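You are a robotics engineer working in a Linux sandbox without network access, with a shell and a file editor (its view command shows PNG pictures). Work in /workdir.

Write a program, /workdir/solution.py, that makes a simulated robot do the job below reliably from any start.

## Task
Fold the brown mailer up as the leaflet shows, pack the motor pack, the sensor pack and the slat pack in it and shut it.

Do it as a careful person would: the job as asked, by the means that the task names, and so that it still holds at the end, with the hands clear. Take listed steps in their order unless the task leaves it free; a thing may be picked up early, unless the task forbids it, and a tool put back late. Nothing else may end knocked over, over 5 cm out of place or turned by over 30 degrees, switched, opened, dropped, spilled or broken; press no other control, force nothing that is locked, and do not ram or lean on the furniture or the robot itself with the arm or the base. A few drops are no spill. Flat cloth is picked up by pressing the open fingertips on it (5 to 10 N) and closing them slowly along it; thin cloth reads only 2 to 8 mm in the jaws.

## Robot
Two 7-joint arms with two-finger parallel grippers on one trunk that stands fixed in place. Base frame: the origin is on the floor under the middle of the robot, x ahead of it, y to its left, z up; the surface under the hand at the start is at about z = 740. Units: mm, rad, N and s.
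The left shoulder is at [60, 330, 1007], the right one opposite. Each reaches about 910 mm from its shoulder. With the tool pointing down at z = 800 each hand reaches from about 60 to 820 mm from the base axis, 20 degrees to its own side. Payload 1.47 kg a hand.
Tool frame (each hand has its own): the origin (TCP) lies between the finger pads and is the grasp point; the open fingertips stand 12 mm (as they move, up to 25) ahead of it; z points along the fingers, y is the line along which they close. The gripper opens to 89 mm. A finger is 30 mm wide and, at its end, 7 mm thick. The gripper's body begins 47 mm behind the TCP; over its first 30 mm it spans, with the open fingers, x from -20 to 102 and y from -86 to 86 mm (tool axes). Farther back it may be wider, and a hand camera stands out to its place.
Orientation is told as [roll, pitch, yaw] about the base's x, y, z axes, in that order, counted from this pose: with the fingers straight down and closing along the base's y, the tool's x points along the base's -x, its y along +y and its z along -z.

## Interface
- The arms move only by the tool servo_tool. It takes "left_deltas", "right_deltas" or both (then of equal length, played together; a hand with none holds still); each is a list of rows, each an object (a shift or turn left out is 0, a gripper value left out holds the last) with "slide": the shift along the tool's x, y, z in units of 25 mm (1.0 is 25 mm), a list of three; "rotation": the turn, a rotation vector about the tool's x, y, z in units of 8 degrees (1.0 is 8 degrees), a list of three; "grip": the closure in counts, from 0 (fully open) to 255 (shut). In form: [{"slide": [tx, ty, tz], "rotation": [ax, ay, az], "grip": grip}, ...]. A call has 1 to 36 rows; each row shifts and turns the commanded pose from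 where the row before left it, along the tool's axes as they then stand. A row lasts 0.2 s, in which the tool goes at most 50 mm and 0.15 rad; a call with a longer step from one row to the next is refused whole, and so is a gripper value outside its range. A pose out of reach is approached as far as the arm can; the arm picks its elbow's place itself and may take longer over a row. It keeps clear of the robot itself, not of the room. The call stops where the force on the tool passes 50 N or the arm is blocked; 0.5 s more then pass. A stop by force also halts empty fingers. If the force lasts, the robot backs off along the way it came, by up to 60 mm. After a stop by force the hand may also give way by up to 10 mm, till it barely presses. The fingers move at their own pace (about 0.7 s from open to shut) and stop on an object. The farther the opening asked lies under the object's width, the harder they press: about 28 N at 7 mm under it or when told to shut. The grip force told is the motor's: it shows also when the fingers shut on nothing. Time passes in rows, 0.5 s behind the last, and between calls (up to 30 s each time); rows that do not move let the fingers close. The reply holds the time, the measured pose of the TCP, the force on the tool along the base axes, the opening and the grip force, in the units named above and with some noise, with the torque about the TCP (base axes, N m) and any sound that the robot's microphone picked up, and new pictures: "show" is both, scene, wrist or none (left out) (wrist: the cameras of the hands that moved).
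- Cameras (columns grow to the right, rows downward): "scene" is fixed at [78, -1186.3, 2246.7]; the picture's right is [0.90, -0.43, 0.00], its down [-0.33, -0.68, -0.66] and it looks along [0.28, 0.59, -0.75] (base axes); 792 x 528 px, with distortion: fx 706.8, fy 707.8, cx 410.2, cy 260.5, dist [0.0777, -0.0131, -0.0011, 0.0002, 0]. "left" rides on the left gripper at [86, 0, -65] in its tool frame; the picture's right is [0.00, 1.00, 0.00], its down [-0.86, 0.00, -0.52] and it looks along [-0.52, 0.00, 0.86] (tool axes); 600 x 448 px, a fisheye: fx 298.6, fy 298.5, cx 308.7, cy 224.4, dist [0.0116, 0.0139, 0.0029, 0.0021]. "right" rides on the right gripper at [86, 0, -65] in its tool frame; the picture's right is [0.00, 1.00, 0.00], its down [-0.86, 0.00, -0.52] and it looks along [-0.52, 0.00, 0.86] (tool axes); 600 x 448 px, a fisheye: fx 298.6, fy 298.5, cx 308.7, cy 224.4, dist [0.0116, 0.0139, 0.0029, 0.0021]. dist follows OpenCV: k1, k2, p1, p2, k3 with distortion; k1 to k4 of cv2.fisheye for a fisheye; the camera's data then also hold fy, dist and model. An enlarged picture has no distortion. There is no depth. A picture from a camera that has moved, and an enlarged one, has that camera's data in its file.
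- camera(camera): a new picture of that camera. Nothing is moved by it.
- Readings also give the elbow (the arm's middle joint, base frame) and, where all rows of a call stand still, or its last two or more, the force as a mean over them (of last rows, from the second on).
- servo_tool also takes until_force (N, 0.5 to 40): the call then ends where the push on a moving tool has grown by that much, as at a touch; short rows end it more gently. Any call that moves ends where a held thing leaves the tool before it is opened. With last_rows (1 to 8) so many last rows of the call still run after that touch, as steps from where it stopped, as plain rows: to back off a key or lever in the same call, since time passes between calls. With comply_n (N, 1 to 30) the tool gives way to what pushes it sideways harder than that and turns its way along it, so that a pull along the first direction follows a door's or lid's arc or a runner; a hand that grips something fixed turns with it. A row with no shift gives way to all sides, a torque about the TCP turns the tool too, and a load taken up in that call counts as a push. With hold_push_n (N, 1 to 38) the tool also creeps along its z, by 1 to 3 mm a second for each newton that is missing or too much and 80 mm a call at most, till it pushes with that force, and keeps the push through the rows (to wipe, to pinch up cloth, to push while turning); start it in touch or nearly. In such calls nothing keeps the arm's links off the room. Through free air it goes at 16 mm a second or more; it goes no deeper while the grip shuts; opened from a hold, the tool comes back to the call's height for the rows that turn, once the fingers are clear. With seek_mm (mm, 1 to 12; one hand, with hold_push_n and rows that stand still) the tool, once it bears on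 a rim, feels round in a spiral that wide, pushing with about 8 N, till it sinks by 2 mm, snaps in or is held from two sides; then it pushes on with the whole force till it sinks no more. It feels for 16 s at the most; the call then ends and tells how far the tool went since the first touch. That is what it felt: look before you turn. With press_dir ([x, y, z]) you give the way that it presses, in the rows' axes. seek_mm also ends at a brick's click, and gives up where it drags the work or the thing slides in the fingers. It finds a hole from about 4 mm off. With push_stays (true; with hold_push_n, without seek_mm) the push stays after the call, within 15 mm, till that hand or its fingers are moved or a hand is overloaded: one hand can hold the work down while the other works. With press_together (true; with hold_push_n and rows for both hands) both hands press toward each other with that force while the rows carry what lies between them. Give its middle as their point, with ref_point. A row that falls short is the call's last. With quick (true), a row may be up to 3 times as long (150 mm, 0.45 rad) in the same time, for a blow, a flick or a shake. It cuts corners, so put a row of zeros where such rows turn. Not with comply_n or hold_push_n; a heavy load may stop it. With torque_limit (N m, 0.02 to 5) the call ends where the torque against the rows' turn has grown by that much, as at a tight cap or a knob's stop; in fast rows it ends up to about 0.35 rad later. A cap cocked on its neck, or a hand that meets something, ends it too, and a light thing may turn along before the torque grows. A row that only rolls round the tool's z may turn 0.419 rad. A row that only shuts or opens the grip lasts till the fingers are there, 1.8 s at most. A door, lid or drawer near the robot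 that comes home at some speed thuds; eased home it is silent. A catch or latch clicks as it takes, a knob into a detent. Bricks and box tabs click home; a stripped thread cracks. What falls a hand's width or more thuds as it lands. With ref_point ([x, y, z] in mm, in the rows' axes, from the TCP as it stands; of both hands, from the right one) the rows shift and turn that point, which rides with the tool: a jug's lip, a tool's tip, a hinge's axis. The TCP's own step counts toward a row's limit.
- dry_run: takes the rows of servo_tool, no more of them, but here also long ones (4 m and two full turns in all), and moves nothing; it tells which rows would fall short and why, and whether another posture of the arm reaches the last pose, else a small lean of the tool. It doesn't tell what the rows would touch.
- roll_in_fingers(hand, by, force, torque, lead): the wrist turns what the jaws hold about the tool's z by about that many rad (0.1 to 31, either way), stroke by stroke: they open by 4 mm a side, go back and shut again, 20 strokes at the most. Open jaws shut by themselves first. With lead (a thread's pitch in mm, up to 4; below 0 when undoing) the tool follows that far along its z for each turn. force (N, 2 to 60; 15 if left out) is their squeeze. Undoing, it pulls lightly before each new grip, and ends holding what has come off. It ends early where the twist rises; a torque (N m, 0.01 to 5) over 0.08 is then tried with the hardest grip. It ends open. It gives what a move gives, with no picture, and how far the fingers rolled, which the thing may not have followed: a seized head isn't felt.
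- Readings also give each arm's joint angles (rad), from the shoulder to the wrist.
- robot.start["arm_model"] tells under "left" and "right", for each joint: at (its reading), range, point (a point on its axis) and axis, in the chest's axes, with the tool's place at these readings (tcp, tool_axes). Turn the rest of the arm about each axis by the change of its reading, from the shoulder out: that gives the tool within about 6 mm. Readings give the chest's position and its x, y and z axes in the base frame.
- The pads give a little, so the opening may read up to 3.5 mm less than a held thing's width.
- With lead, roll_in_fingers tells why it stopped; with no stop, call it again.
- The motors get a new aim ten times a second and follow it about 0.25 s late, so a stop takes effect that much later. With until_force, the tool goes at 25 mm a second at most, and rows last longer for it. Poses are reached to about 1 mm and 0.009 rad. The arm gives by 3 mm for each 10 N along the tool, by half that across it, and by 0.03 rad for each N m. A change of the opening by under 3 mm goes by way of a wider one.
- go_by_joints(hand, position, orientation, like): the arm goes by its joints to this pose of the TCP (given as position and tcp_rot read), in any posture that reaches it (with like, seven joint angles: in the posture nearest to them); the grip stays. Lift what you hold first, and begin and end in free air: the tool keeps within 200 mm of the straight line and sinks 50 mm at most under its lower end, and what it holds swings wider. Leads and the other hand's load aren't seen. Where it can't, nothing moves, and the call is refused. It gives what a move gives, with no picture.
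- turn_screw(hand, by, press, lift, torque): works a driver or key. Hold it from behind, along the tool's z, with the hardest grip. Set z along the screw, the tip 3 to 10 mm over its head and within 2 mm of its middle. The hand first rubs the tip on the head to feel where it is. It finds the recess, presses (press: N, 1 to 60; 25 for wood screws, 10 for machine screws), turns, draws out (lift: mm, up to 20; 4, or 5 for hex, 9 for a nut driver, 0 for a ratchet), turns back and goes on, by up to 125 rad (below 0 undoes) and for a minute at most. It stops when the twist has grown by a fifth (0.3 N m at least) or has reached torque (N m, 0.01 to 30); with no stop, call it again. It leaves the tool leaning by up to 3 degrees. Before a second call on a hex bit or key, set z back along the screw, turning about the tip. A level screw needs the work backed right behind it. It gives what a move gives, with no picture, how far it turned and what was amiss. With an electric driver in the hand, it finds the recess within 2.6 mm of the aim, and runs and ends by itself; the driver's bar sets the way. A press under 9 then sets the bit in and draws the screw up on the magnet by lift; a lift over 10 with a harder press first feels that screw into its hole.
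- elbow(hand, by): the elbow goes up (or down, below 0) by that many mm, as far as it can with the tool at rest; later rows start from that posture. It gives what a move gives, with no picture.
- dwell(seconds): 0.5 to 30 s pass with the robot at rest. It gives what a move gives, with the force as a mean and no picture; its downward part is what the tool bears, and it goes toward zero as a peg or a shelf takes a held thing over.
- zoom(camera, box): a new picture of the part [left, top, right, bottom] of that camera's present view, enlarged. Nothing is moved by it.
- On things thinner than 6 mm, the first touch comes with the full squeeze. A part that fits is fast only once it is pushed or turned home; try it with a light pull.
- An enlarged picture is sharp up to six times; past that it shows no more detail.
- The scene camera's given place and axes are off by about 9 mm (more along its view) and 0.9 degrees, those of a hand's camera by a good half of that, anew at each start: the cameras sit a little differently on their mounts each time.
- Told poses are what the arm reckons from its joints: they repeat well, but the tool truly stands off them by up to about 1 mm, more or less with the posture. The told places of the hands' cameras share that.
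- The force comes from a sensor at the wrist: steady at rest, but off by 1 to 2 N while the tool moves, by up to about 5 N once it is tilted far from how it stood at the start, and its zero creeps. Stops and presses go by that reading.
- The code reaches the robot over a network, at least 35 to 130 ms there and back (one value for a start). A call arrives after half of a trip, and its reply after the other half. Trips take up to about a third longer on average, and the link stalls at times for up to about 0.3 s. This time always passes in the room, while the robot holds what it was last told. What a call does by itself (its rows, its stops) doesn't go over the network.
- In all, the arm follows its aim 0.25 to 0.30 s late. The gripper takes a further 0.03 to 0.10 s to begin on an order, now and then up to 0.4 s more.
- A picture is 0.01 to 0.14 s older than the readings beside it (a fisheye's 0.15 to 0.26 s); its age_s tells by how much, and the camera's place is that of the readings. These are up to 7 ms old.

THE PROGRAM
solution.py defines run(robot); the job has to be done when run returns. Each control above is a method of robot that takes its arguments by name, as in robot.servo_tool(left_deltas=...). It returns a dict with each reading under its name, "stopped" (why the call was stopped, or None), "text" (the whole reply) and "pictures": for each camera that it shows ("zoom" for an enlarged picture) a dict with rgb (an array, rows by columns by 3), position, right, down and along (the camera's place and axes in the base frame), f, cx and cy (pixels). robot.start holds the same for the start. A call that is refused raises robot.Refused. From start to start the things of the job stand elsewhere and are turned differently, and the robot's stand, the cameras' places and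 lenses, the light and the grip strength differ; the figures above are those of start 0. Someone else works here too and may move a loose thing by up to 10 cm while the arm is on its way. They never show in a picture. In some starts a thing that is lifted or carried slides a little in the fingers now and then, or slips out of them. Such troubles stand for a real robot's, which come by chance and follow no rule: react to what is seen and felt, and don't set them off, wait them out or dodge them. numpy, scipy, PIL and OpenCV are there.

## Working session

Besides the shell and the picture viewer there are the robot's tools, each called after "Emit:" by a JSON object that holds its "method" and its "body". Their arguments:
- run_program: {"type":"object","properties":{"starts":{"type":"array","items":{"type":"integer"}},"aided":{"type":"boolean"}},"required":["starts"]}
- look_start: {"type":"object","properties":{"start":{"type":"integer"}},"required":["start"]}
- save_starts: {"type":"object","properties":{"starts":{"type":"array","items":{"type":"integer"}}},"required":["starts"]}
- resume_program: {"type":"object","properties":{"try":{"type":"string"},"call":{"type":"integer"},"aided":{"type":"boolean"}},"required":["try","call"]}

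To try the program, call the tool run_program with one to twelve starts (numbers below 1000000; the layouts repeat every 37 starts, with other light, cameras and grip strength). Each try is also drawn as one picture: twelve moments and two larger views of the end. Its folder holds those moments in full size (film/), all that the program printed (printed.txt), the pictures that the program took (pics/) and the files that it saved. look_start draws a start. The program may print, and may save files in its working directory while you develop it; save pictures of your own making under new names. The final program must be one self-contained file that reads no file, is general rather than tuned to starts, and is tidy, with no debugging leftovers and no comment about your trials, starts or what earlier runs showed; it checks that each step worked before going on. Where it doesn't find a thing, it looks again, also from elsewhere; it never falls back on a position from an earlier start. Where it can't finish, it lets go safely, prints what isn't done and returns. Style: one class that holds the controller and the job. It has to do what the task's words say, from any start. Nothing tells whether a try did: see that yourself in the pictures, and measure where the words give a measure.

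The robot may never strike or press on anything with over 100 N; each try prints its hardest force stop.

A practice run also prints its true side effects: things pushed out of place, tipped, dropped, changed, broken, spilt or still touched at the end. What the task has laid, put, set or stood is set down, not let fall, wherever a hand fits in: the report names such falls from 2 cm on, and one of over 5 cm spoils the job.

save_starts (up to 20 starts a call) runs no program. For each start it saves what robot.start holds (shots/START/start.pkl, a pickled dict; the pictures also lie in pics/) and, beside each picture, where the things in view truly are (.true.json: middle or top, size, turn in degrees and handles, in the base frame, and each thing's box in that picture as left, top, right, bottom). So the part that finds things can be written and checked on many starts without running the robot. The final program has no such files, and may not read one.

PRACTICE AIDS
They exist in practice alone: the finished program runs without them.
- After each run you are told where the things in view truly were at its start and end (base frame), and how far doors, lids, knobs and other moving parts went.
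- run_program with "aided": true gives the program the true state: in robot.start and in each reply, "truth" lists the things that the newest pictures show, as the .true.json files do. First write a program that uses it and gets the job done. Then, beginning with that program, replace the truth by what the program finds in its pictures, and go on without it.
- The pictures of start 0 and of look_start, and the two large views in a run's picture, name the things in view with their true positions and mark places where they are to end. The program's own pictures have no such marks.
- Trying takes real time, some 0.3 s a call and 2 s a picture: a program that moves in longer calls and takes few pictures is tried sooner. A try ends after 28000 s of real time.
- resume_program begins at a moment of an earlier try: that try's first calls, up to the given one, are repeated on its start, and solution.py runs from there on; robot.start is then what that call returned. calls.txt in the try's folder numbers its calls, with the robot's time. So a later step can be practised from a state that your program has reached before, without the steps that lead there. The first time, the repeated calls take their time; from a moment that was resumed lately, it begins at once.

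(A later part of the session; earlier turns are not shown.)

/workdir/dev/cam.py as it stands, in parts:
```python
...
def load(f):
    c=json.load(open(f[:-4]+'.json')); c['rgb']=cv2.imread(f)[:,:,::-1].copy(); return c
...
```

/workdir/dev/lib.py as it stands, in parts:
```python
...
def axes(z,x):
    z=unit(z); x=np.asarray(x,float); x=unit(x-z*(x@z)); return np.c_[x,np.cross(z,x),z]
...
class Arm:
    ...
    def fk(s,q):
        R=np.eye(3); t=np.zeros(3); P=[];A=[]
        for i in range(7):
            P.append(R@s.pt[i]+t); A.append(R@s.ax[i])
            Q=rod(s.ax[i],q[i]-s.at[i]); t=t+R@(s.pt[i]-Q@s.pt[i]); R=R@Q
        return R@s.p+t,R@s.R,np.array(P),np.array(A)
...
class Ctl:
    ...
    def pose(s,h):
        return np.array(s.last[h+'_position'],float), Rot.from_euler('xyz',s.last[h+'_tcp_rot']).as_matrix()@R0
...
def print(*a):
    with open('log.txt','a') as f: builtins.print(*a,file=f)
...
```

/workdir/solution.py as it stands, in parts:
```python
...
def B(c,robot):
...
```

```bash
cd /workdir
cat > dev/main.py <<'E'
"""Folds the brown mailer, packs the three packs in it and shuts it.

The mailer's frame has its origin on the table under the middle of the mailer's
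floor, x towards its right wall, y towards its lid and z up. Lengths are in mm,
angles in degrees unless a name says otherwise.
"""
from collections import namedtuple

import cv2
import numpy as np
from scipy.spatial.transform import Rotation

Pose = namedtuple("Pose", "p R opening")
X, Y, Z = np.eye(3)
HANDS = {-1: "left", 1: "right"}
TOOL_DOWN = np.diag([-1.0, 1.0, -1.0])
OPEN = 88.8
HALF_CARD = 1.4
HALF_FINGER = 15.5


def vec(*values):
    return np.array(values, float)


def unit(v):
    return np.asarray(v, float) / (np.linalg.norm(v) + 1e-12)


def sin(angle):
    return np.sin(np.radians(angle))


def cos(angle):
    return np.cos(np.radians(angle))


def heading(v):
    return np.degrees(np.arctan2(v[1], v[0]))


def wrap(angle, period=360.0):
    return (angle + period / 2) % period - period / 2


def turn(rotvec):
    """Rotation matrix of a rotation vector given in degrees."""
    return cv2.Rodrigues(np.radians(np.asarray(rotvec, float)))[0]


def turn_of(R):
    return np.degrees(Rotation.from_matrix(R).as_rotvec())


def tip_ahead(opening):
    """How far the fingertips stand ahead of the TCP at this opening."""
    return np.sqrt(54.7 ** 2 - (opening / 2 - 9.4) ** 2) - 29.5


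def blend(keys, step):
    """Rows of numbers between the key rows, about `step` apart in the first column."""
    keys = np.array(keys, float)
    rows = [keys[0]]
    for a, b in zip(keys, keys[1:]):
        count = max(1, int(np.ceil(abs(b[0] - a[0]) / step)))
        rows += list(np.linspace(a, b, count + 1)[1:])
    return rows


class MailerJob:
    def __init__(self, robot):
        self.robot = robot
        self.reply = robot.start
        self.shoulder = {"left": vec(60, 330, 1007), "right": vec(60, -330, 1007)}
        self.aim = {hand: self.measured(hand) for hand in HANDS.values()}
        self.table = 740.0
        self.origin = None
        self.yaw = None

    # ---- readings and motion ----

    def measured(self, hand):
        R = Rotation.from_euler("xyz", self.reply[hand + "_tcp_rot"]).as_matrix() @ TOOL_DOWN
        return Pose(vec(*self.reply[hand + "_position"]), R, self.reply[hand + "_opening"])

    def force(self, hand):
        return vec(*self.reply[hand + "_ft_force"])

    def resync(self, hand):
        self.aim[hand] = self.measured(hand)._replace(opening=self.aim[hand].opening)

    def send(self, paths, **options):
        """One servo call: each hand goes through its poses, one pose a row."""
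        rows = {}
        for hand, path in paths.items():
            rows[hand + "_deltas"] = [
                {"slide": (a.R.T @ (b.p - a.p) / 25).tolist(),
                 "rotation": (turn_of(a.R.T @ b.R) / 8).tolist(),
                 "grip": int(np.clip(round(255 * (1 - b.opening / OPEN)), 0, 255))}
                for a, b in zip([self.aim[hand]] + path, path)]
            self.aim[hand] = path[-1]
        self.reply = self.robot.servo_tool(**rows, **options)
        trouble = self.reply["stopped"] or ("out of reach" in self.reply["text"] and "out of reach")
        if trouble or options:
            for hand in paths:
                self.resync(hand)
        return trouble

    def wrist_angles(self, hand, pose):
        """The tool's lean (a rotation vector) and the heading of its camera.

        The heading is counted so that it never passes the arm's own shoulder,
        where the last joint has its stop.
        """
        axis = np.cross(-Z, pose.R[:, 2])
        lean = unit(axis) * np.degrees(np.arctan2(np.linalg.norm(axis), -pose.R[2, 2]))
        outward = heading(pose.p - 200 * pose.R[:, 2] - self.shoulder[hand])
        return np.r_[lean, outward + wrap(heading(turn(-lean) @ pose.R[:, 0]) - outward)]

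    def steps(self, hand, poses, speed, free=False):
        """Rows from the present aim through the poses; `free` unwinds the wrist on the way."""
        rows = []
        for a, b in zip([self.aim[hand]] + poses, poses):
            start, end = self.wrist_angles(hand, a), self.wrist_angles(hand, b)
            if not free:
                end[3] = start[3] + wrap(end[3] - start[3])
            swing = np.linalg.norm(end[:3] - start[:3]) + abs(end[3] - start[3])
            count = int(np.ceil(max(np.linalg.norm(b.p - a.p) / (0.2 * speed), swing / 8.3, 1)))
            for t in np.arange(1, count + 1) / count:
                w = start + t * (end - start)
                R = turn(w[:3]) @ turn(Z * (w[3] + 180)) @ TOOL_DOWN
                rows.append(Pose(a.p + t * (b.p - a.p), R, a.opening + t * (b.opening - a.opening)))
        return rows

    def move(self, hand, *poses, speed=120.0, free=False):
        """Goes through the poses; a stop that only tells of a lost touch is passed over."""
        rows = self.steps(hand, list(poses), speed, free)
        while rows:
            batch, rows = rows[:36], rows[36:]
            trouble = self.send({hand: batch})
            if trouble and "left the tool" in trouble:
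                here = self.aim[hand]
                gaps = [np.linalg.norm(r.p - here.p) + np.linalg.norm(turn_of(r.R.T @ here.R)) for r in batch]
                rest = batch[min(int(np.argmin(gaps)) + 1, len(batch) - 1):]
                rows = self.steps(hand, rest + rows, 240.0)
            elif trouble:
                raise RuntimeError(f"the {hand} hand was stopped: {trouble}")

    def fly(self, hand, *poses):
        self.move(hand, *poses, speed=230.0, free=True)
        self.resync(hand)

    def above(self, pose, height):
        """The same pose with the TCP at this height over the table."""
        return pose._replace(p=vec(pose.p[0], pose.p[1], self.table + height))

    def shifted(self, pose, shift):
        """The same pose shifted along the mailer's axes."""
        return pose._replace(p=pose.p + turn(Z * self.yaw) @ shift)

    def press(self, hand, newtons, path=(), stay=False):
        """Presses straight down, then follows the path with that push."""
        aim = self.aim[hand]
        options = {"push_stays": True} if stay else {}
        self.send({hand: [aim] * 5 + list(path)}, hold_push_n=newtons,
                  press_dir=(-aim.R[2]).tolist(), **options)

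    # ---- poses in the mailer's frame ----

    @staticmethod
    def attitude(lean_x, lean_y, camera):
        """Tool axes for a wrist that leans towards x and y, with the camera at this heading."""
        return turn(vec(-lean_y, lean_x, 0)) @ turn(Z * (camera + 180)) @ TOOL_DOWN

    def at(self, tip, R, opening=0.0, side=1):
        """The pose with the middle of the fingertips at `tip`; side -1 mirrors it to the left."""
        mirror = np.diag([side, 1.0, 1.0])
        frame = turn(Z * self.yaw)
        R = frame @ mirror @ R @ np.diag([1.0, side, 1.0])
        return Pose(self.origin + frame @ mirror @ tip - tip_ahead(opening) * R[:, 2], R, opening)

    def sweep(self, hinge, flat, inward, keys, side=1, step=7.0):
        """Poses in which the shut fingers push a flap round its crease.

        A key is (fold angle, radius, lean to x, lean to y, camera heading).
        """
        poses = []
        for angle, radius, *attitude in blend(keys, step):
            R = self.attitude(*attitude)
            along = cos(angle) * flat + sin(angle) * inward
            normal = sin(angle) * flat - cos(angle) * inward
            n = R.T @ normal
            reach = max(HALF_FINGER * abs(n[0]) + 6 * abs(n[1]), 8 * abs(n[0]) + 13.5 * abs(n[1]) + 9 * n[2])
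            poses.append(self.at(hinge + radius * along + (reach + HALF_CARD) * normal, R, side=side))
        return poses

    def scoop(self, hinge_y, length, last):
        """Poses in which the right hand takes the overhanging front edge up on its slanted fingers."""
        R = self.attitude(0, -40, 90)
        hinge = vec(28, hinge_y, HALF_CARD)
        poses = []
        for angle in np.linspace(-500 / length, 50, 12):
            edge = hinge + length * vec(0, -cos(angle), sin(angle))
            poses.append(self.at(edge + 17 * R[:, 2] - (HALF_FINGER + HALF_CARD) * R[:, 0], R))
        return poses + self.sweep(hinge, -Y, Z, [(50, length - 17, 0, -40, 90)] + last)[1:]

    def hold(self, hand, pose, newtons=24.0):
        self.fly(hand, self.above(pose, 110), self.shifted(pose, 12 * Z))
        self.move(hand, self.shifted(pose, 3 * Z))
        self.press(hand, newtons, stay=True)

    def rise(self, hand, height):
        self.fly(hand, self.above(self.aim[hand], height))

    # ---- the job ----

    def drag(self, stations):
        """Slides the flat blank through the stations (x, y, yaw) under the open right hand."""
        grip = vec(0, 45, 2 * HALF_CARD)
        total = stations[-1][2] - self.yaw
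        outward = heading(self.origin - self.shoulder["right"])
        R = self.attitude(0, 0, outward - self.yaw - total / 2)
        start = self.at(grip, R, OPEN)
        self.fly("right", self.above(start, 110), self.shifted(start, 12 * Z))
        self.move("right", self.shifted(start, 3 * Z))
        self.press("right", 20.0, stay=True)
        for x, y, yaw in stations:
            self.origin, self.yaw = vec(x, y, self.table), yaw
            goal = self.above(self.at(grip, R, OPEN), self.aim["right"].p[2] - self.table)
            self.press("right", 20.0, self.steps("right", [goal], 70.0, free=True), stay=True)
        self.rise("right", 150)

    def break_back_crease(self):
        path = self.scoop(54, 168.5, [(95, 142, 0, -40, 90)])
        start = self.shifted(path[0], -25 * Y)
        self.fly("right", self.above(start, 150))
        self.hold("left", self.at(vec(-40, 96, 8), self.attitude(-28, 16, 90)))
        self.locate()
        path = self.scoop(54, 168.5, [(95, 142, 0, -40, 90)])
        self.fly("right", self.shifted(path[0], -25 * Y))
        self.move("right", *path)
        self.locate()
        self.move("right", *path[:10:-1], self.shifted(path[11], vec(0, -50, 20)), speed=150.0)
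        self.fly("right", self.at(vec(260, 60, 170), self.attitude(50, 15, 90)))
        self.locate()
        R = self.attitude(-22, 0, 90)
        self.rise("left", 150)
        self.fly("left", self.at(vec(-40, -15, 135), R))
        self.move("left", self.at(vec(-40, -15, 80), R), self.at(vec(-40, -30, 15), R), speed=60.0)
        self.rise("left", 110)
        self.locate()

    def back_wall_path(self):
        keys = [(25, 150, 72, 22, 80), (60, 140, 60, 28, 85), (90, 105, 42, 24, 90),
                (125, 88, 30, 5, 90), (163, 80, 20, 0, 90)]
        return self.sweep(vec(30, 54, HALF_CARD), Y, Z, keys)

    def raise_back_wall(self):
        self.hold("left", self.at(vec(-165, 0, 10), self.attitude(-30, 0, 0), 75.0))
        self.locate()
        path = self.back_wall_path()
        self.fly("right", self.shifted(path[0], 125 * X))
        self.move("right", *path)
        self.locate()
        self.move("right", *path[:8:-1], speed=150.0)
        self.fly("right", self.shifted(path[9], vec(150, 0, 30)))
        self.rise("left", 110)
        self.locate()

    def base_hold_pose(self):
        return self.at(vec(-45, 29, 7), self.attitude(-24, -8, 270))

    def front_wall_path(self):
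        return self.scoop(-54, 60.5, [(90, 36, 0, -38, 90), (130, 40, 0, -34, 90), (164, 46, 0, -34, 90)])

    def raise_front_wall(self):
        self.fly("left", self.at(vec(-190, -90, 130), self.attitude(-24, -8, 0)))
        self.fly("left", self.at(vec(-190, -90, 130), self.attitude(-24, -8, 270)))
        self.hold("left", self.base_hold_pose())
        self.locate()
        path = self.front_wall_path()
        start = self.shifted(path[0], -25 * Y)
        self.fly("right", self.at(vec(200, -60, 130), self.attitude(20, -10, 90)), self.above(start, 80), start)
        self.move("right", *path, speed=60.0)
        self.locate()
        self.move("right", *path[:13:-2], self.shifted(path[14], vec(0, -20, 50)))
        self.locate()

    def front_ear_path(self, side):
        keys = [(-25, 34, 8, 0, 0), (90, 36, 8, 0, 0), (155, 40, 0, 0, 0)]
        return self.sweep(vec(85, -55, 18), X, Y, keys, side, step=10.0)

    def back_ear_path(self, side):
        keys = [(-25, 36, 55, 8, 180), (30, 36, 55, -5, 185), (90, 34, 32, -20, 220), (155, 38, 8, -16, 235)]
        return self.sweep(vec(85, 55, 26), X, -Y, keys, side, step=10.0)
E
cat > dev/aid.py <<'E'


import builtins, pickle
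np.set_printoptions(precision=1,suppress=True,linewidth=200)
def log(*a):
    with open('log.txt','a') as f: builtins.print(*a,file=f)
class Aid(MailerJob):
    verbose=True
    def send(s,paths,**o):
        t=super().send(paths,**o)
        if s.verbose or t:
            import sys
            f=sys._getframe(1)
            while f.f_code.co_name in('move','fly','press','rise'): f=f.f_back
            for h,p in paths.items():
                m=s.measured(h); F=turn(Z*(s.yaw or 0)).T; q=s.reply[h+'_joint angles']
                extra=[l for l in s.reply['text'].split('\n') if not l.startswith(('clock','left_','right_','chest')) and 'joints allow' not in l]
                odd=abs(q[6])>2.9 or s.reply[h+'_elbow'][2]<1050 or np.linalg.norm(s.force(h))>2.5 or extra
                if odd: log(' ',f.f_code.co_name,h[0],s.reply['clock'],'e',F@(m.p-p[-1].p),'F',F@s.force(h),'o',m.opening,'q5-7',vec(*q[4:]),'elb %.0f'%s.reply[h+'_elbow'][2],extra or '')
        return t
    def truth(s,cams=('scene',)):
        import sys
        T={}
        for c in cams:
            for t in s.robot.camera(camera=c).get('truth',[]): T[t['name'].replace('brown mailer ','')]=t
        m=T.get('brown mailer',{})
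        log(sys._getframe(2).f_code.co_name,s.reply['clock'],m.get('centre'),m.get('yaw'),m.get('tilt'),' '.join(''.join(w[0] for w in n.split())+'=%.0f'%t['now'] for n,t in sorted(T.items()) if abs(t.get('now',0))>1))
        return T
    def locate(s,cams=('scene',)):
        T=s.truth(cams)
        if 'brown mailer' not in T: T=s.truth(('left','right'))
        m=T['brown mailer']
        if m['tilt']>5: return T
        L={'front wall':(0,-54),'back wall':(0,54),'left outer wall':(-88.3,0),'right outer wall':(88.3,0)}
        a=[(0,0)]+[L[n] for n in L if n in T]; b=[m['centre'][:2]]+[T[n]['pivot'][:2] for n in L if n in T]
        a=np.array(a)@[1,1j]; b=np.array(b)@[1,1j]
        r=np.sum((b-b.mean())*np.conj(a-a.mean()))+3000*np.exp(1j*np.radians(m['yaw'])); r/=abs(r); o=b.mean()-r*a.mean()
        s.origin=vec(o.real,o.imag,s.table); s.yaw=np.degrees(np.angle(r))
        return T
E
cat > dev/mk.sh <<'E'
cd /workdir; cat dev/main.py dev/aid.py dev/$1.py > solution.py; python3 -m py_compile solution.py; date
E
cat > dev/check.py <<'E'
import sys,pickle; sys.path.insert(0,'/workdir/dev')
from main import *
import lib
np.set_printoptions(precision=1,suppress=True,linewidth=200)
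def mir(p): return [(-x,y) for x,y in p]
PAN={'base':(None,(0,0),(1,0),[(-88,-54),(88,-54),(88,54),(-88,54)]),
'fw':('base',(0,-54),(-1,0),[(-86,-54),(86,-54),(86,-114.5),(-86,-114.5)]),
'bw':('base',(0,54),(1,0),[(-86,54),(86,54),(86,115),(-86,115)]),
'l':('bw',(0,115.2),(1,0),[(-78,115),(78,115),(78,220),(-78,220)]),
'tf':('l',(0,219.4),(1,0),[(-72.5,219),(72.5,219),(72.5,262),(60,275),(-60,275),(-72.5,262)])}
for s,n in((1,'r'),(-1,'l')):
    f=(lambda p:p) if s>0 else mir
    ear=[(85,56.5),(135,56.5),(135,97),(111,111),(85,112)]
    PAN[n+'fe']=('fw',(85*s,0),(0,-s),f([(x,-y) for x,y in ear])); PAN[n+'be']=('bw',(85*s,0),(0,-s),f(ear))
    PAN[n+'lw']=('l',(77.2*s,0),(0,-s),f([(77,117),(92,121),(104,128),(118,143),(129,162),(129,195),(77,212.5)]))
    PAN[n+'ow']=('base',(88.3*s,0),(0,-s),f([(88,-55.5),(150,-55.5),(150,55.5),(88,55.5)]))
    PAN[n+'wt']=(n+'ow',(149.3*s,0),(0,-s),f([(149,-51.5),(156,-51.5),(156,51.5),(149,51.5)]))
    PAN[n+'iw']=(n+'wt',(156*s,0),(0,-s),f([(156,-51.5),(217,-48.5),(217,48.5),(156,51.5)]))
def samp(poly):
    P=np.array(poly,np.float32); pts=[np.linspace(a,b,int(np.linalg.norm(a-b)/2)+2) for a,b in zip(P,np.roll(P,-1,0))]
    g=[(x,y) for x in np.arange(P[:,0].min(),P[:,0].max(),4) for y in np.arange(P[:,1].min(),P[:,1].max(),4) if cv2.pointPolygonTest(P,(float(x),float(y)),False)>0]
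    q=np.vstack(pts+([np.array(g)] if g else [])); return np.c_[q,np.full(len(q),1.4)]
PTS={n:samp(v[3]) for n,v in PAN.items()}
def cloud(ang):
    T={};out={}
    for n,(par,pv,ax,_) in PAN.items():
        R,t=T.get(par,(np.eye(3),np.zeros(3))); Q=turn(vec(*ax,0)*ang.get(n,0)); pv=vec(*pv,1.4)
        T[n]=(R@Q,t+R@(pv-Q@pv)); out[n]=PTS[n]@T[n][0].T+T[n][1]
    return out
def boxes(w):
    a=tip_ahead(w); B=[('body',(-20,-54,-100),(32,54,-47)),('body2',(-36,-52,-150),(38,52,-100)),('wrist',(-42,-42,-290),(42,42,-150)),('box',(-58,-18,-126),(-33,18,-81)),('cam',(77,-15,-101),(114,15,-64)),('stalk',(38,-6,-128),(80,6,-92))]
    for s in(1,-1):
        def b(n,x,y0,y1,z0,z1): B.append((n,(-x,min(s*y0,s*y1),z0),(x,max(s*y0,s*y1),z1)))
        b('pad',15.5,w/2,w/2+6,a-40,a); b('pad',8,w/2,w/2+13.5,a-40,a-9); b('knuckle',14,w/2+2,w/2+24,a-58,a-42); b('link',7,w/2+15,58+w*0.315,a-72-w*.2,a-57)
    return B
def dist(pose,P,skip=('pad',)):
    L=(P-pose.p)@pose.R; best=(1e9,'')
    for n,lo,hi in boxes(pose.opening):
        if n in skip: continue
        d=np.maximum(np.array(lo)-L,L-np.array(hi)); d=(np.linalg.norm(np.maximum(d,0),axis=1)+np.minimum(d.max(1),0)).min()
        best=min(best,(d,n))
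    return best
def gp(pose,skip=()):
    g=np.stack(np.meshgrid(*[np.linspace(0,1,5)]*3),-1).reshape(-1,3)
    return np.vstack([np.array(lo)+g*(np.array(hi)-lo) for n,lo,hi in boxes(pose.opening) if n not in skip])@pose.R.T+pose.p
ARMS={h:lib.Arm(lib.ARM,h) for h in('left','right')}
def ik(h,pose):
    a=ARMS[h]; sg=-1 if h=='left' else 1
    w=pose.p-247*pose.R[:,2]-a.pt[0]; q=vec(sg*np.arctan2(w[1],w[0]),0.3,0,1.8,0,0.9,0)
    for k in range(60):
        p0,Q,P,A=a.fk(q); e=np.r_[(pose.p-p0)/300,pose.R[:,2]-Q[:,2]]
        J=np.r_[np.cross(A,p0-P).T/300,np.cross(A,Q[:,2]).T]; J[:,2]*=0.3
        d=J.T@np.linalg.solve(J@J.T+1e-3*np.eye(6),e); d[2]*=.3; q+=d*min(1,.3/(abs(d).max()+1e-9)); q[3]=max(q[3],.45)
    Q=a.fk(q)[1]; x=Q.T@pose.R[:,0]; q[6]=wrap(q[6]+sg*np.arctan2(x[1],x[0]),2*np.pi)
    return q,np.linalg.norm(e)*300
class Fake: start=pickle.load(open('/workdir/shots/31/start.pkl','rb'))
def job(x=432,y=-125,yaw=-90):
    j=MailerJob(Fake); j.origin=vec(x,y,740); j.yaw=yaw; j.table=740.; return j
def report(j,h,pose,ang,other=None,tag='',touch=()):
    C={n:j.origin+P@turn(Z*j.yaw).T for n,P in cloud(ang).items()}
    ds=sorted((*dist(pose,P,('pad',) if n in touch else ()),n) for n,P in C.items())[:2]
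    q,e=ik(h,pose)
    print(tag,' '.join('%s-%s %.0f'%(b,n,d) for d,b,n in ds),'| tab %.0f'%(gp(pose,('pad',))[:,2].min()-740),'| oth %.0f %s'%dist(pose,gp(other),()) if other else '','| q4-7',q[3:],'ERR %.0f'%e if e>2 else '')
E
cat > /tmp/c.py <<'E'
import sys; sys.path.insert(0,'/workdir/dev')
from check import *
j=job()
H=j.at(vec(-165,0,10),j.attitude(-30,0,0),75.)
P=j.back_wall_path(); A=[r[0] for r in blend([(25,),(60,),(90,),(125,),(163,)],7)]
for p,a in list(zip(P,A))[::3]: report(j,'right',p,{'bw':max(a,43)},H,'bw%.0f'%a,('l','bw'))
H=j.base_hold_pose()
for a in (60,90,120,164): report(j,'left',H,{'bw':86,'fw':a},None,'hold',('base',))
P=j.front_wall_path(); report(j,'right',P[-1],{'bw':86,'fw':164},H,'fw',('fw',)); report(j,'right',P[1],{'bw':86},H,'fw',('fw',))
for p,a in list(zip(j.front_ear_path(1),[r[0] for r in blend([(-25,),(90,),(155,)],10)]))[1::3]: report(j,'right',p,{'bw':86,'fw':86,'rfe':max(a,0)},H,'fe%.0f'%a,('rfe',))
for p,a in list(zip(j.back_ear_path(1),[r[0] for r in blend([(-25,),(30,),(90,),(155,)],10)]))[1::2]: report(j,'right',p,{'bw':88,'fw':86,'rfe':80,'rbe':max(a,0)},H,'be%.0f'%a,('rbe',))
for c in((532,-125),(432,-225)):
    j=job(*c); report(j,'right',j.back_wall_path()[0],{}); report(j,'right',j.back_wall_path()[5],{});report(j,'left',j.at(vec(-40,96,8),j.attitude(-28,16,90)),{}); report(j,'right',j.front_wall_path()[0],{})
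E
python3 /tmp/c.py
cat > dev/t1.py <<'E'
def run(robot):
    j=Aid(robot); j.locate()
    goal=j.yaw+wrap(-90-j.yaw)
    def st(x,y,yaw): return (*(vec(x,y,0)-turn(Z*yaw)@vec(0,45,0))[:2],yaw)
    j.drag([st(560,-120,j.yaw),st(560,-120,goal),(432,-125,goal)]); j.locate()
    j.break_back_crease(); j.raise_back_wall(); j.raise_front_wall()
E
sh dev/mk.sh t1
```

```text
bw25 box-rlw 19 body-tf 25 | tab 7 | oth 232 pad | q4-7 [ 1.1  1.   1.7 -0.3] 
bw46 link-tf -6 knuckle-l 3 | tab 58 | oth 199 pad | q4-7 [ 1.3  1.   1.7 -0.3] 
bw66 body-tf 6 knuckle-l 10 | tab 93 | oth 167 pad | q4-7 [ 1.5  0.9  1.6 -0.3] 
bw84 knuckle-l 14 knuckle-rlw 14 | tab 104 | oth 146 pad | q4-7 [ 1.8  0.8  1.4 -0.3] 
bw104 knuckle-rlw 17 knuckle-l 17 | tab 107 | oth 136 pad | q4-7 [ 2.1  0.7  1.2 -0.4] 
bw125 knuckle-l 21 knuckle-rlw 21 | tab 102 | oth 118 link | q4-7 [ 2.4  0.8  0.8 -0.4] 
bw144 knuckle-l 28 knuckle-rlw 29 | tab 87 | oth 108 link | q4-7 [ 2.5  0.7  0.7 -0.3] 
bw163 pad-base 29 pad-rlw 32 | tab 64 | oth 107 link | q4-7 [ 2.6  0.7  0.5 -0.3] 
hold box-llw -9 box-l -3 | tab 33  | q4-7 [2.1 0.9 0.2 3.1] 
hold box-llw -9 box-l -3 | tab 33  | q4-7 [2.1 0.9 0.2 3.1] 
hold box-llw -9 box-l -3 | tab 33  | q4-7 [2.1 0.9 0.2 3.1] 
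hold box-llw -9 box-l -3 | tab 33  | q4-7 [2.1 0.9 0.2 3.1] 
fw pad-base 10 cam-l 31 | tab 47 | oth 10 body | q4-7 [ 2.6 -2.   0.3  2.4] 
fw knuckle-fw 23 knuckle-rfe 41 | tab -2 | oth 63 body | q4-7 [ 2.9 -2.1  0.6  2.9] 
fe-15 knuckle-rfe 2 knuckle-fw 19 | tab 58 | oth 114 box | q4-7 [2.9 0.3 0.4 1.5] 
fe13 knuckle-rfe 5 pad-row 15 | tab 58 | oth 115 box | q4-7 [2.8 0.3 0.4 1.5] 
fe42 knuckle-rfe 7 pad-row 14 | tab 58 | oth 111 box | q4-7 [2.7 0.3 0.4 1.5] 
fe71 knuckle-rfe 11 pad-row 14 | tab 58 | oth 101 box | q4-7 [2.7 0.3 0.5 1.5] 
fe99 knuckle-rfe 6 pad-row 15 | tab 58 | oth 81 box | q4-7 [2.6 0.3 0.5 1.6] 
fe127 knuckle-rfe 1 link-fw 13 | tab 59 | oth 56 box | q4-7 [2.6 0.1 0.5 1.8] 
fe155 knuckle-rfe 1 knuckle-fw 11 | tab 60 | oth 34 box | q4-7 [ 2.6 -0.   0.5  2. ] 
be-16 knuckle-rbe 18 cam-rlw 21 | tab 37 | oth 138 pad | q4-7 [ 2.   1.   1.2 -2.5] 
be2 pad-row 14 cam-rlw 16 | tab 38 | oth 140 pad | q4-7 [ 2.1  1.   1.2 -2.6] 
be21 pad-row 12 cam-rlw 18 | tab 36 | oth 139 pad | q4-7 [ 2.2  1.1  1.1 -2.8] 
be40 pad-row 12 pad-rwt 20 | tab 35 | oth 136 pad | q4-7 [ 2.4  1.2  1.  -3. ] 
be60 body-rlw 7 pad-row 13 | tab 37 | oth 128 pad | q4-7 [2.5 1.3 0.8 3.1] 
be80 link-rlw 3 pad-row 16 | tab 35 | oth 114 cam | q4-7 [2.6 1.5 0.6 2.8] 
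be99 pad-rfe 5 body-rlw 13 | tab 40 | oth 98 body | q4-7 [2.6 1.6 0.4 2.6] 
be118 pad-rfe 2 body-rlw 14 | tab 48 | oth 71 body | q4-7 [2.6 1.5 0.2 2.8] 
be136 knuckle-rfe 7 body-l 11 | tab 55 | oth 48 body | q4-7 [2.6 1.2 0.1 3.1] 
be155 box-rlw 6 body-l 6 | tab 57 | oth 27 body | q4-7 [ 2.7  0.3  0.1 -2.4] 
 link-rlw 9 link-l 26 | tab 7  | q4-7 [ 0.5  1.   1.9 -0.3] ERR 160
 body-rlw 84 cam-tf 86 | tab 85  | q4-7 [0.5 0.9 1.9 0. ] ERR 42
 pad-bw 1 pad-l 4 | tab 27  | q4-7 [0.9 0.6 1.2 0.2] 
 pad-fw 7 link-rfe 38 | tab -8  | q4-7 [ 2.6 -2.3  0.5  2.9] 
 link-rlw 9 link-l 26 | tab 7  | q4-7 [ 1.   0.9  1.8 -0.3] 
 body-rlw 84 cam-tf 86 | tab 85  | q4-7 [ 1.3  0.8  1.8 -0.3] 
 pad-bw 1 pad-l 4 | tab 27  | q4-7 [1.2 0.7 1.  0.3] 
 pad-fw 7 link-rfe 38 | tab -8  | q4-7 [ 3.1 -2.6  0.6  3.1] 
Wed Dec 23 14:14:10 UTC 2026
```

```bash
cd /workdir && ls && cat dev/main.py && cat dev/aid.py dev/t1.py dev/mk.sh
```

```text
__pycache__
dev
geo.py
mont.py
pics
runs
shots
solution.py
start0
summ.py
"""Folds the brown mailer, packs the three packs in it and shuts it.

The mailer's frame has its origin on the table under the middle of the mailer's
floor, x towards its right wall, y towards its lid and z up. Lengths are in mm,
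angles in degrees unless a name says otherwise.
"""
from collections import namedtuple

import cv2
import numpy as np
from scipy.spatial.transform import Rotation

Pose = namedtuple("Pose", "p R opening")
X, Y, Z = np.eye(3)
HANDS = {-1: "left", 1: "right"}
TOOL_DOWN = np.diag([-1.0, 1.0, -1.0])
OPEN = 88.8
HALF_CARD = 1.4
HALF_FINGER = 15.5


def vec(*values):
    return np.array(values, float)


def unit(v):
    return np.asarray(v, float) / (np.linalg.norm(v) + 1e-12)


def sin(angle):
    return np.sin(np.radians(angle))


def cos(angle):
    return np.cos(np.radians(angle))


def heading(v):
    return np.degrees(np.arctan2(v[1], v[0]))


def wrap(angle, period=360.0):
    return (angle + period / 2) % period - period / 2


def turn(rotvec):
    """Rotation matrix of a rotation vector given in degrees."""
    return cv2.Rodrigues(np.radians(np.asarray(rotvec, float)))[0]


def turn_of(R):
    return np.degrees(Rotation.from_matrix(R).as_rotvec())


def tip_ahead(opening):
    """How far the fingertips stand ahead of the TCP at this opening."""
    return np.sqrt(54.7 ** 2 - (opening / 2 - 9.4) ** 2) - 29.5


def blend(keys, step):
    """Rows of numbers between the key rows, about `step` apart in the first column."""
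    keys = np.array(keys, float)
    rows = [keys[0]]
    for a, b in zip(keys, keys[1:]):
        count = max(1, int(np.ceil(abs(b[0] - a[0]) / step)))
        rows += list(np.linspace(a, b, count + 1)[1:])
    return rows


class MailerJob:
    def __init__(self, robot):
        self.robot = robot
        self.reply = robot.start
        self.shoulder = {"left": vec(60, 330, 1007), "right": vec(60, -330, 1007)}
        self.aim = {hand: self.measured(hand) for hand in HANDS.values()}
        self.table = 740.0
        self.origin = None
        self.yaw = None

    # ---- readings and motion ----

    def measured(self, hand):
        R = Rotation.from_euler("xyz", self.reply[hand + "_tcp_rot"]).as_matrix() @ TOOL_DOWN
        return Pose(vec(*self.reply[hand + "_position"]), R, self.reply[hand + "_opening"])

    def force(self, hand):
        return vec(*self.reply[hand + "_ft_force"])

    def resync(self, hand):
        self.aim[hand] = self.measured(hand)._replace(opening=self.aim[hand].opening)

    def send(self, paths, **options):
        """One servo call: each hand goes through its poses, one pose a row."""
        rows = {}
        for hand, path in paths.items():
            rows[hand + "_deltas"] = [
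                {"slide": (a.R.T @ (b.p - a.p) / 25).tolist(),
                 "rotation": (turn_of(a.R.T @ b.R) / 8).tolist(),
                 "grip": int(np.clip(round(255 * (1 - b.opening / OPEN)), 0, 255))}
                for a, b in zip([self.aim[hand]] + path, path)]
            self.aim[hand] = path[-1]
        self.reply = self.robot.servo_tool(**rows, **options)
        trouble = self.reply["stopped"] or ("out of reach" in self.reply["text"] and "out of reach")
        if trouble or options:
            for hand in paths:
                self.resync(hand)
        return trouble

    def wrist_angles(self, hand, pose):
        """The tool's lean (a rotation vector) and the heading of its camera.

        The heading is counted so that it never passes the arm's own shoulder,
        where the last joint has its stop.
        """
        axis = np.cross(-Z, pose.R[:, 2])
        lean = unit(axis) * np.degrees(np.arctan2(np.linalg.norm(axis), -pose.R[2, 2]))
        outward = heading(pose.p - 200 * pose.R[:, 2] - self.shoulder[hand])
        return np.r_[lean, outward + wrap(heading(turn(-lean) @ pose.R[:, 0]) - outward)]

    def steps(self, hand, poses, speed, free=False):
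        """Rows from the present aim through the poses; `free` unwinds the wrist on the way."""
        rows = []
        for a, b in zip([self.aim[hand]] + poses, poses):
            start, end = self.wrist_angles(hand, a), self.wrist_angles(hand, b)
            if not free:
                end[3] = start[3] + wrap(end[3] - start[3])
            swing = np.linalg.norm(end[:3] - start[:3]) + abs(end[3] - start[3])
            count = int(np.ceil(max(np.linalg.norm(b.p - a.p) / (0.2 * speed), swing / 8.3, 1)))
            for t in np.arange(1, count + 1) / count:
                w = start + t * (end - start)
                R = turn(w[:3]) @ turn(Z * (w[3] + 180)) @ TOOL_DOWN
                rows.append(Pose(a.p + t * (b.p - a.p), R, a.opening + t * (b.opening - a.opening)))
        return rows

    def move(self, hand, *poses, speed=120.0, free=False):
        """Goes through the poses; a stop that only tells of a lost touch is passed over."""
        rows = self.steps(hand, list(poses), speed, free)
        while rows:
            batch, rows = rows[:36], rows[36:]
            trouble = self.send({hand: batch})
            if trouble and "left the tool" in trouble:
                here = self.aim[hand]
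                gaps = [np.linalg.norm(r.p - here.p) + np.linalg.norm(turn_of(r.R.T @ here.R)) for r in batch]
                rest = batch[min(int(np.argmin(gaps)) + 1, len(batch) - 1):]
                rows = self.steps(hand, rest + rows, 240.0)
            elif trouble:
                raise RuntimeError(f"the {hand} hand was stopped: {trouble}")

    def fly(self, hand, *poses):
        self.move(hand, *poses, speed=230.0, free=True)
        self.resync(hand)

    def above(self, pose, height):
        """The same pose with the TCP at this height over the table."""
        return pose._replace(p=vec(pose.p[0], pose.p[1], self.table + height))

    def shifted(self, pose, shift):
        """The same pose shifted along the mailer's axes."""
        return pose._replace(p=pose.p + turn(Z * self.yaw) @ shift)

    def press(self, hand, newtons, path=(), stay=False):
        """Presses straight down, then follows the path with that push."""
        aim = self.aim[hand]
        options = {"push_stays": True} if stay else {}
        self.send({hand: [aim] * 5 + list(path)}, hold_push_n=newtons,
                  press_dir=(-aim.R[2]).tolist(), **options)

    # ---- poses in the mailer's frame ----

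    @staticmethod
    def attitude(lean_x, lean_y, camera):
        """Tool axes for a wrist that leans towards x and y, with the camera at this heading."""
        return turn(vec(-lean_y, lean_x, 0)) @ turn(Z * (camera + 180)) @ TOOL_DOWN

    def at(self, tip, R, opening=0.0, side=1):
        """The pose with the middle of the fingertips at `tip`; side -1 mirrors it to the left."""
        mirror = np.diag([side, 1.0, 1.0])
        frame = turn(Z * self.yaw)
        R = frame @ mirror @ R @ np.diag([1.0, side, 1.0])
        return Pose(self.origin + frame @ mirror @ tip - tip_ahead(opening) * R[:, 2], R, opening)

    def sweep(self, hinge, flat, inward, keys, side=1, step=7.0):
        """Poses in which the shut fingers push a flap round its crease.

        A key is (fold angle, radius, lean to x, lean to y, camera heading).
        """
        poses = []
        for angle, radius, *attitude in blend(keys, step):
            R = self.attitude(*attitude)
            along = cos(angle) * flat + sin(angle) * inward
            normal = sin(angle) * flat - cos(angle) * inward
            n = R.T @ normal
            reach = max(HALF_FINGER * abs(n[0]) + 6 * abs(n[1]), 8 * abs(n[0]) + 13.5 * abs(n[1]) + 9 * n[2])
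            poses.append(self.at(hinge + radius * along + (reach + HALF_CARD) * normal, R, side=side))
        return poses

    def scoop(self, hinge_y, length, last):
        """Poses in which the right hand takes the overhanging front edge up on its slanted fingers."""
        R = self.attitude(0, -40, 90)
        hinge = vec(28, hinge_y, HALF_CARD)
        poses = []
        for angle in np.linspace(-500 / length, 50, 12):
            edge = hinge + length * vec(0, -cos(angle), sin(angle))
            poses.append(self.at(edge + 17 * R[:, 2] - (HALF_FINGER + HALF_CARD) * R[:, 0], R))
        return poses + self.sweep(hinge, -Y, Z, [(50, length - 17, 0, -40, 90)] + last)[1:]

    def hold(self, hand, pose, newtons=24.0):
        self.fly(hand, self.above(pose, 110), self.shifted(pose, 12 * Z))
        self.move(hand, self.shifted(pose, 3 * Z))
        self.press(hand, newtons, stay=True)

    def rise(self, hand, height):
        self.fly(hand, self.above(self.aim[hand], height))

    # ---- the job ----

    def drag(self, stations):
        """Slides the flat blank through the stations (x, y, yaw) under the open right hand."""
        grip = vec(0, 45, 2 * HALF_CARD)
        total = stations[-1][2] - self.yaw
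        outward = heading(self.origin - self.shoulder["right"])
        R = self.attitude(0, 0, outward - self.yaw - total / 2)
        start = self.at(grip, R, OPEN)
        self.fly("right", self.above(start, 110), self.shifted(start, 12 * Z))
        self.move("right", self.shifted(start, 3 * Z))
        self.press("right", 20.0, stay=True)
        for x, y, yaw in stations:
            self.origin, self.yaw = vec(x, y, self.table), yaw
            goal = self.above(self.at(grip, R, OPEN), self.aim["right"].p[2] - self.table)
            self.press("right", 20.0, self.steps("right", [goal], 70.0, free=True), stay=True)
        self.rise("right", 150)

    def break_back_crease(self):
        path = self.scoop(54, 168.5, [(95, 142, 0, -40, 90)])
        start = self.shifted(path[0], -25 * Y)
        self.fly("right", self.above(start, 150))
        self.hold("left", self.at(vec(-40, 96, 8), self.attitude(-28, 16, 90)))
        self.locate()
        path = self.scoop(54, 168.5, [(95, 142, 0, -40, 90)])
        self.fly("right", self.shifted(path[0], -25 * Y))
        self.move("right", *path)
        self.locate()
        self.move("right", *path[:10:-1], self.shifted(path[11], vec(0, -50, 20)), speed=150.0)
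        self.fly("right", self.at(vec(260, 60, 170), self.attitude(50, 15, 90)))
        self.locate()
        R = self.attitude(-22, 0, 90)
        self.rise("left", 150)
        self.fly("left", self.at(vec(-40, -15, 135), R))
        self.move("left", self.at(vec(-40, -15, 80), R), self.at(vec(-40, -30, 15), R), speed=60.0)
        self.rise("left", 110)
        self.locate()

    def back_wall_path(self):
        keys = [(25, 150, 72, 22, 80), (60, 140, 60, 28, 85), (90, 105, 42, 24, 90),
                (125, 88, 30, 5, 90), (163, 80, 20, 0, 90)]
        return self.sweep(vec(30, 54, HALF_CARD), Y, Z, keys)

    def raise_back_wall(self):
        self.hold("left", self.at(vec(-165, 0, 10), self.attitude(-30, 0, 0), 75.0))
        self.locate()
        path = self.back_wall_path()
        self.fly("right", self.shifted(path[0], 125 * X))
        self.move("right", *path)
        self.locate()
        self.move("right", *path[:8:-1], speed=150.0)
        self.fly("right", self.shifted(path[9], vec(150, 0, 30)))
        self.rise("left", 110)
        self.locate()

    def base_hold_pose(self):
        return self.at(vec(-45, 29, 7), self.attitude(-24, -8, 270))

    def front_wall_path(self):
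        return self.scoop(-54, 60.5, [(90, 36, 0, -38, 90), (130, 40, 0, -34, 90), (164, 46, 0, -34, 90)])

    def raise_front_wall(self):
        self.fly("left", self.at(vec(-190, -90, 130), self.attitude(-24, -8, 0)))
        self.fly("left", self.at(vec(-190, -90, 130), self.attitude(-24, -8, 270)))
        self.hold("left", self.base_hold_pose())
        self.locate()
        path = self.front_wall_path()
        start = self.shifted(path[0], -25 * Y)
        self.fly("right", self.at(vec(200, -60, 130), self.attitude(20, -10, 90)), self.above(start, 80), start)
        self.move("right", *path, speed=60.0)
        self.locate()
        self.move("right", *path[:13:-2], self.shifted(path[14], vec(0, -20, 50)))
        self.locate()

    def front_ear_path(self, side):
        keys = [(-25, 34, 8, 0, 0), (90, 36, 8, 0, 0), (155, 40, 0, 0, 0)]
        return self.sweep(vec(85, -55, 18), X, Y, keys, side, step=10.0)

    def back_ear_path(self, side):
        keys = [(-25, 36, 55, 8, 180), (30, 36, 55, -5, 185), (90, 34, 32, -20, 220), (155, 38, 8, -16, 235)]
        return self.sweep(vec(85, 55, 26), X, -Y, keys, side, step=10.0)


import builtins, pickle
np.set_printoptions(precision=1,suppress=True,linewidth=200)
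def log(*a):
    with open('log.txt','a') as f: builtins.print(*a,file=f)
class Aid(MailerJob):
    verbose=True
    def send(s,paths,**o):
        t=super().send(paths,**o)
        if s.verbose or t:
            import sys
            f=sys._getframe(1)
            while f.f_code.co_name in('move','fly','press','rise'): f=f.f_back
            for h,p in paths.items():
                m=s.measured(h); F=turn(Z*(s.yaw or 0)).T; q=s.reply[h+'_joint angles']
                extra=[l for l in s.reply['text'].split('\n') if not l.startswith(('clock','left_','right_','chest')) and 'joints allow' not in l]
                odd=abs(q[6])>2.9 or s.reply[h+'_elbow'][2]<1050 or np.linalg.norm(s.force(h))>2.5 or extra
                if odd: log(' ',f.f_code.co_name,h[0],s.reply['clock'],'e',F@(m.p-p[-1].p),'F',F@s.force(h),'o',m.opening,'q5-7',vec(*q[4:]),'elb %.0f'%s.reply[h+'_elbow'][2],extra or '')
        return t
    def truth(s,cams=('scene',)):
        import sys
        T={}
        for c in cams:
            for t in s.robot.camera(camera=c).get('truth',[]): T[t['name'].replace('brown mailer ','')]=t
        m=T.get('brown mailer',{})
        log(sys._getframe(2).f_code.co_name,s.reply['clock'],m.get('centre'),m.get('yaw'),m.get('tilt'),' '.join(''.join(w[0] for w in n.split())+'=%.0f'%t['now'] for n,t in sorted(T.items()) if abs(t.get('now',0))>1))
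        return T
    def locate(s,cams=('scene',)):
        T=s.truth(cams)
        if 'brown mailer' not in T: T=s.truth(('left','right'))
        m=T['brown mailer']
        if m['tilt']>5: return T
        L={'front wall':(0,-54),'back wall':(0,54),'left outer wall':(-88.3,0),'right outer wall':(88.3,0)}
        a=[(0,0)]+[L[n] for n in L if n in T]; b=[m['centre'][:2]]+[T[n]['pivot'][:2] for n in L if n in T]
        a=np.array(a)@[1,1j]; b=np.array(b)@[1,1j]
        r=np.sum((b-b.mean())*np.conj(a-a.mean()))+3000*np.exp(1j*np.radians(m['yaw'])); r/=abs(r); o=b.mean()-r*a.mean()
        s.origin=vec(o.real,o.imag,s.table); s.yaw=np.degrees(np.angle(r))
        return T
def run(robot):
    j=Aid(robot); j.locate()
    goal=j.yaw+wrap(-90-j.yaw)
    def st(x,y,yaw): return (*(vec(x,y,0)-turn(Z*yaw)@vec(0,45,0))[:2],yaw)
    j.drag([st(560,-120,j.yaw),st(560,-120,goal),(432,-125,goal)]); j.locate()
    j.break_back_crease(); j.raise_back_wall(); j.raise_front_wall()
cd /workdir; cat dev/main.py dev/aid.py dev/$1.py > solution.py; python3 -m py_compile solution.py; date
```

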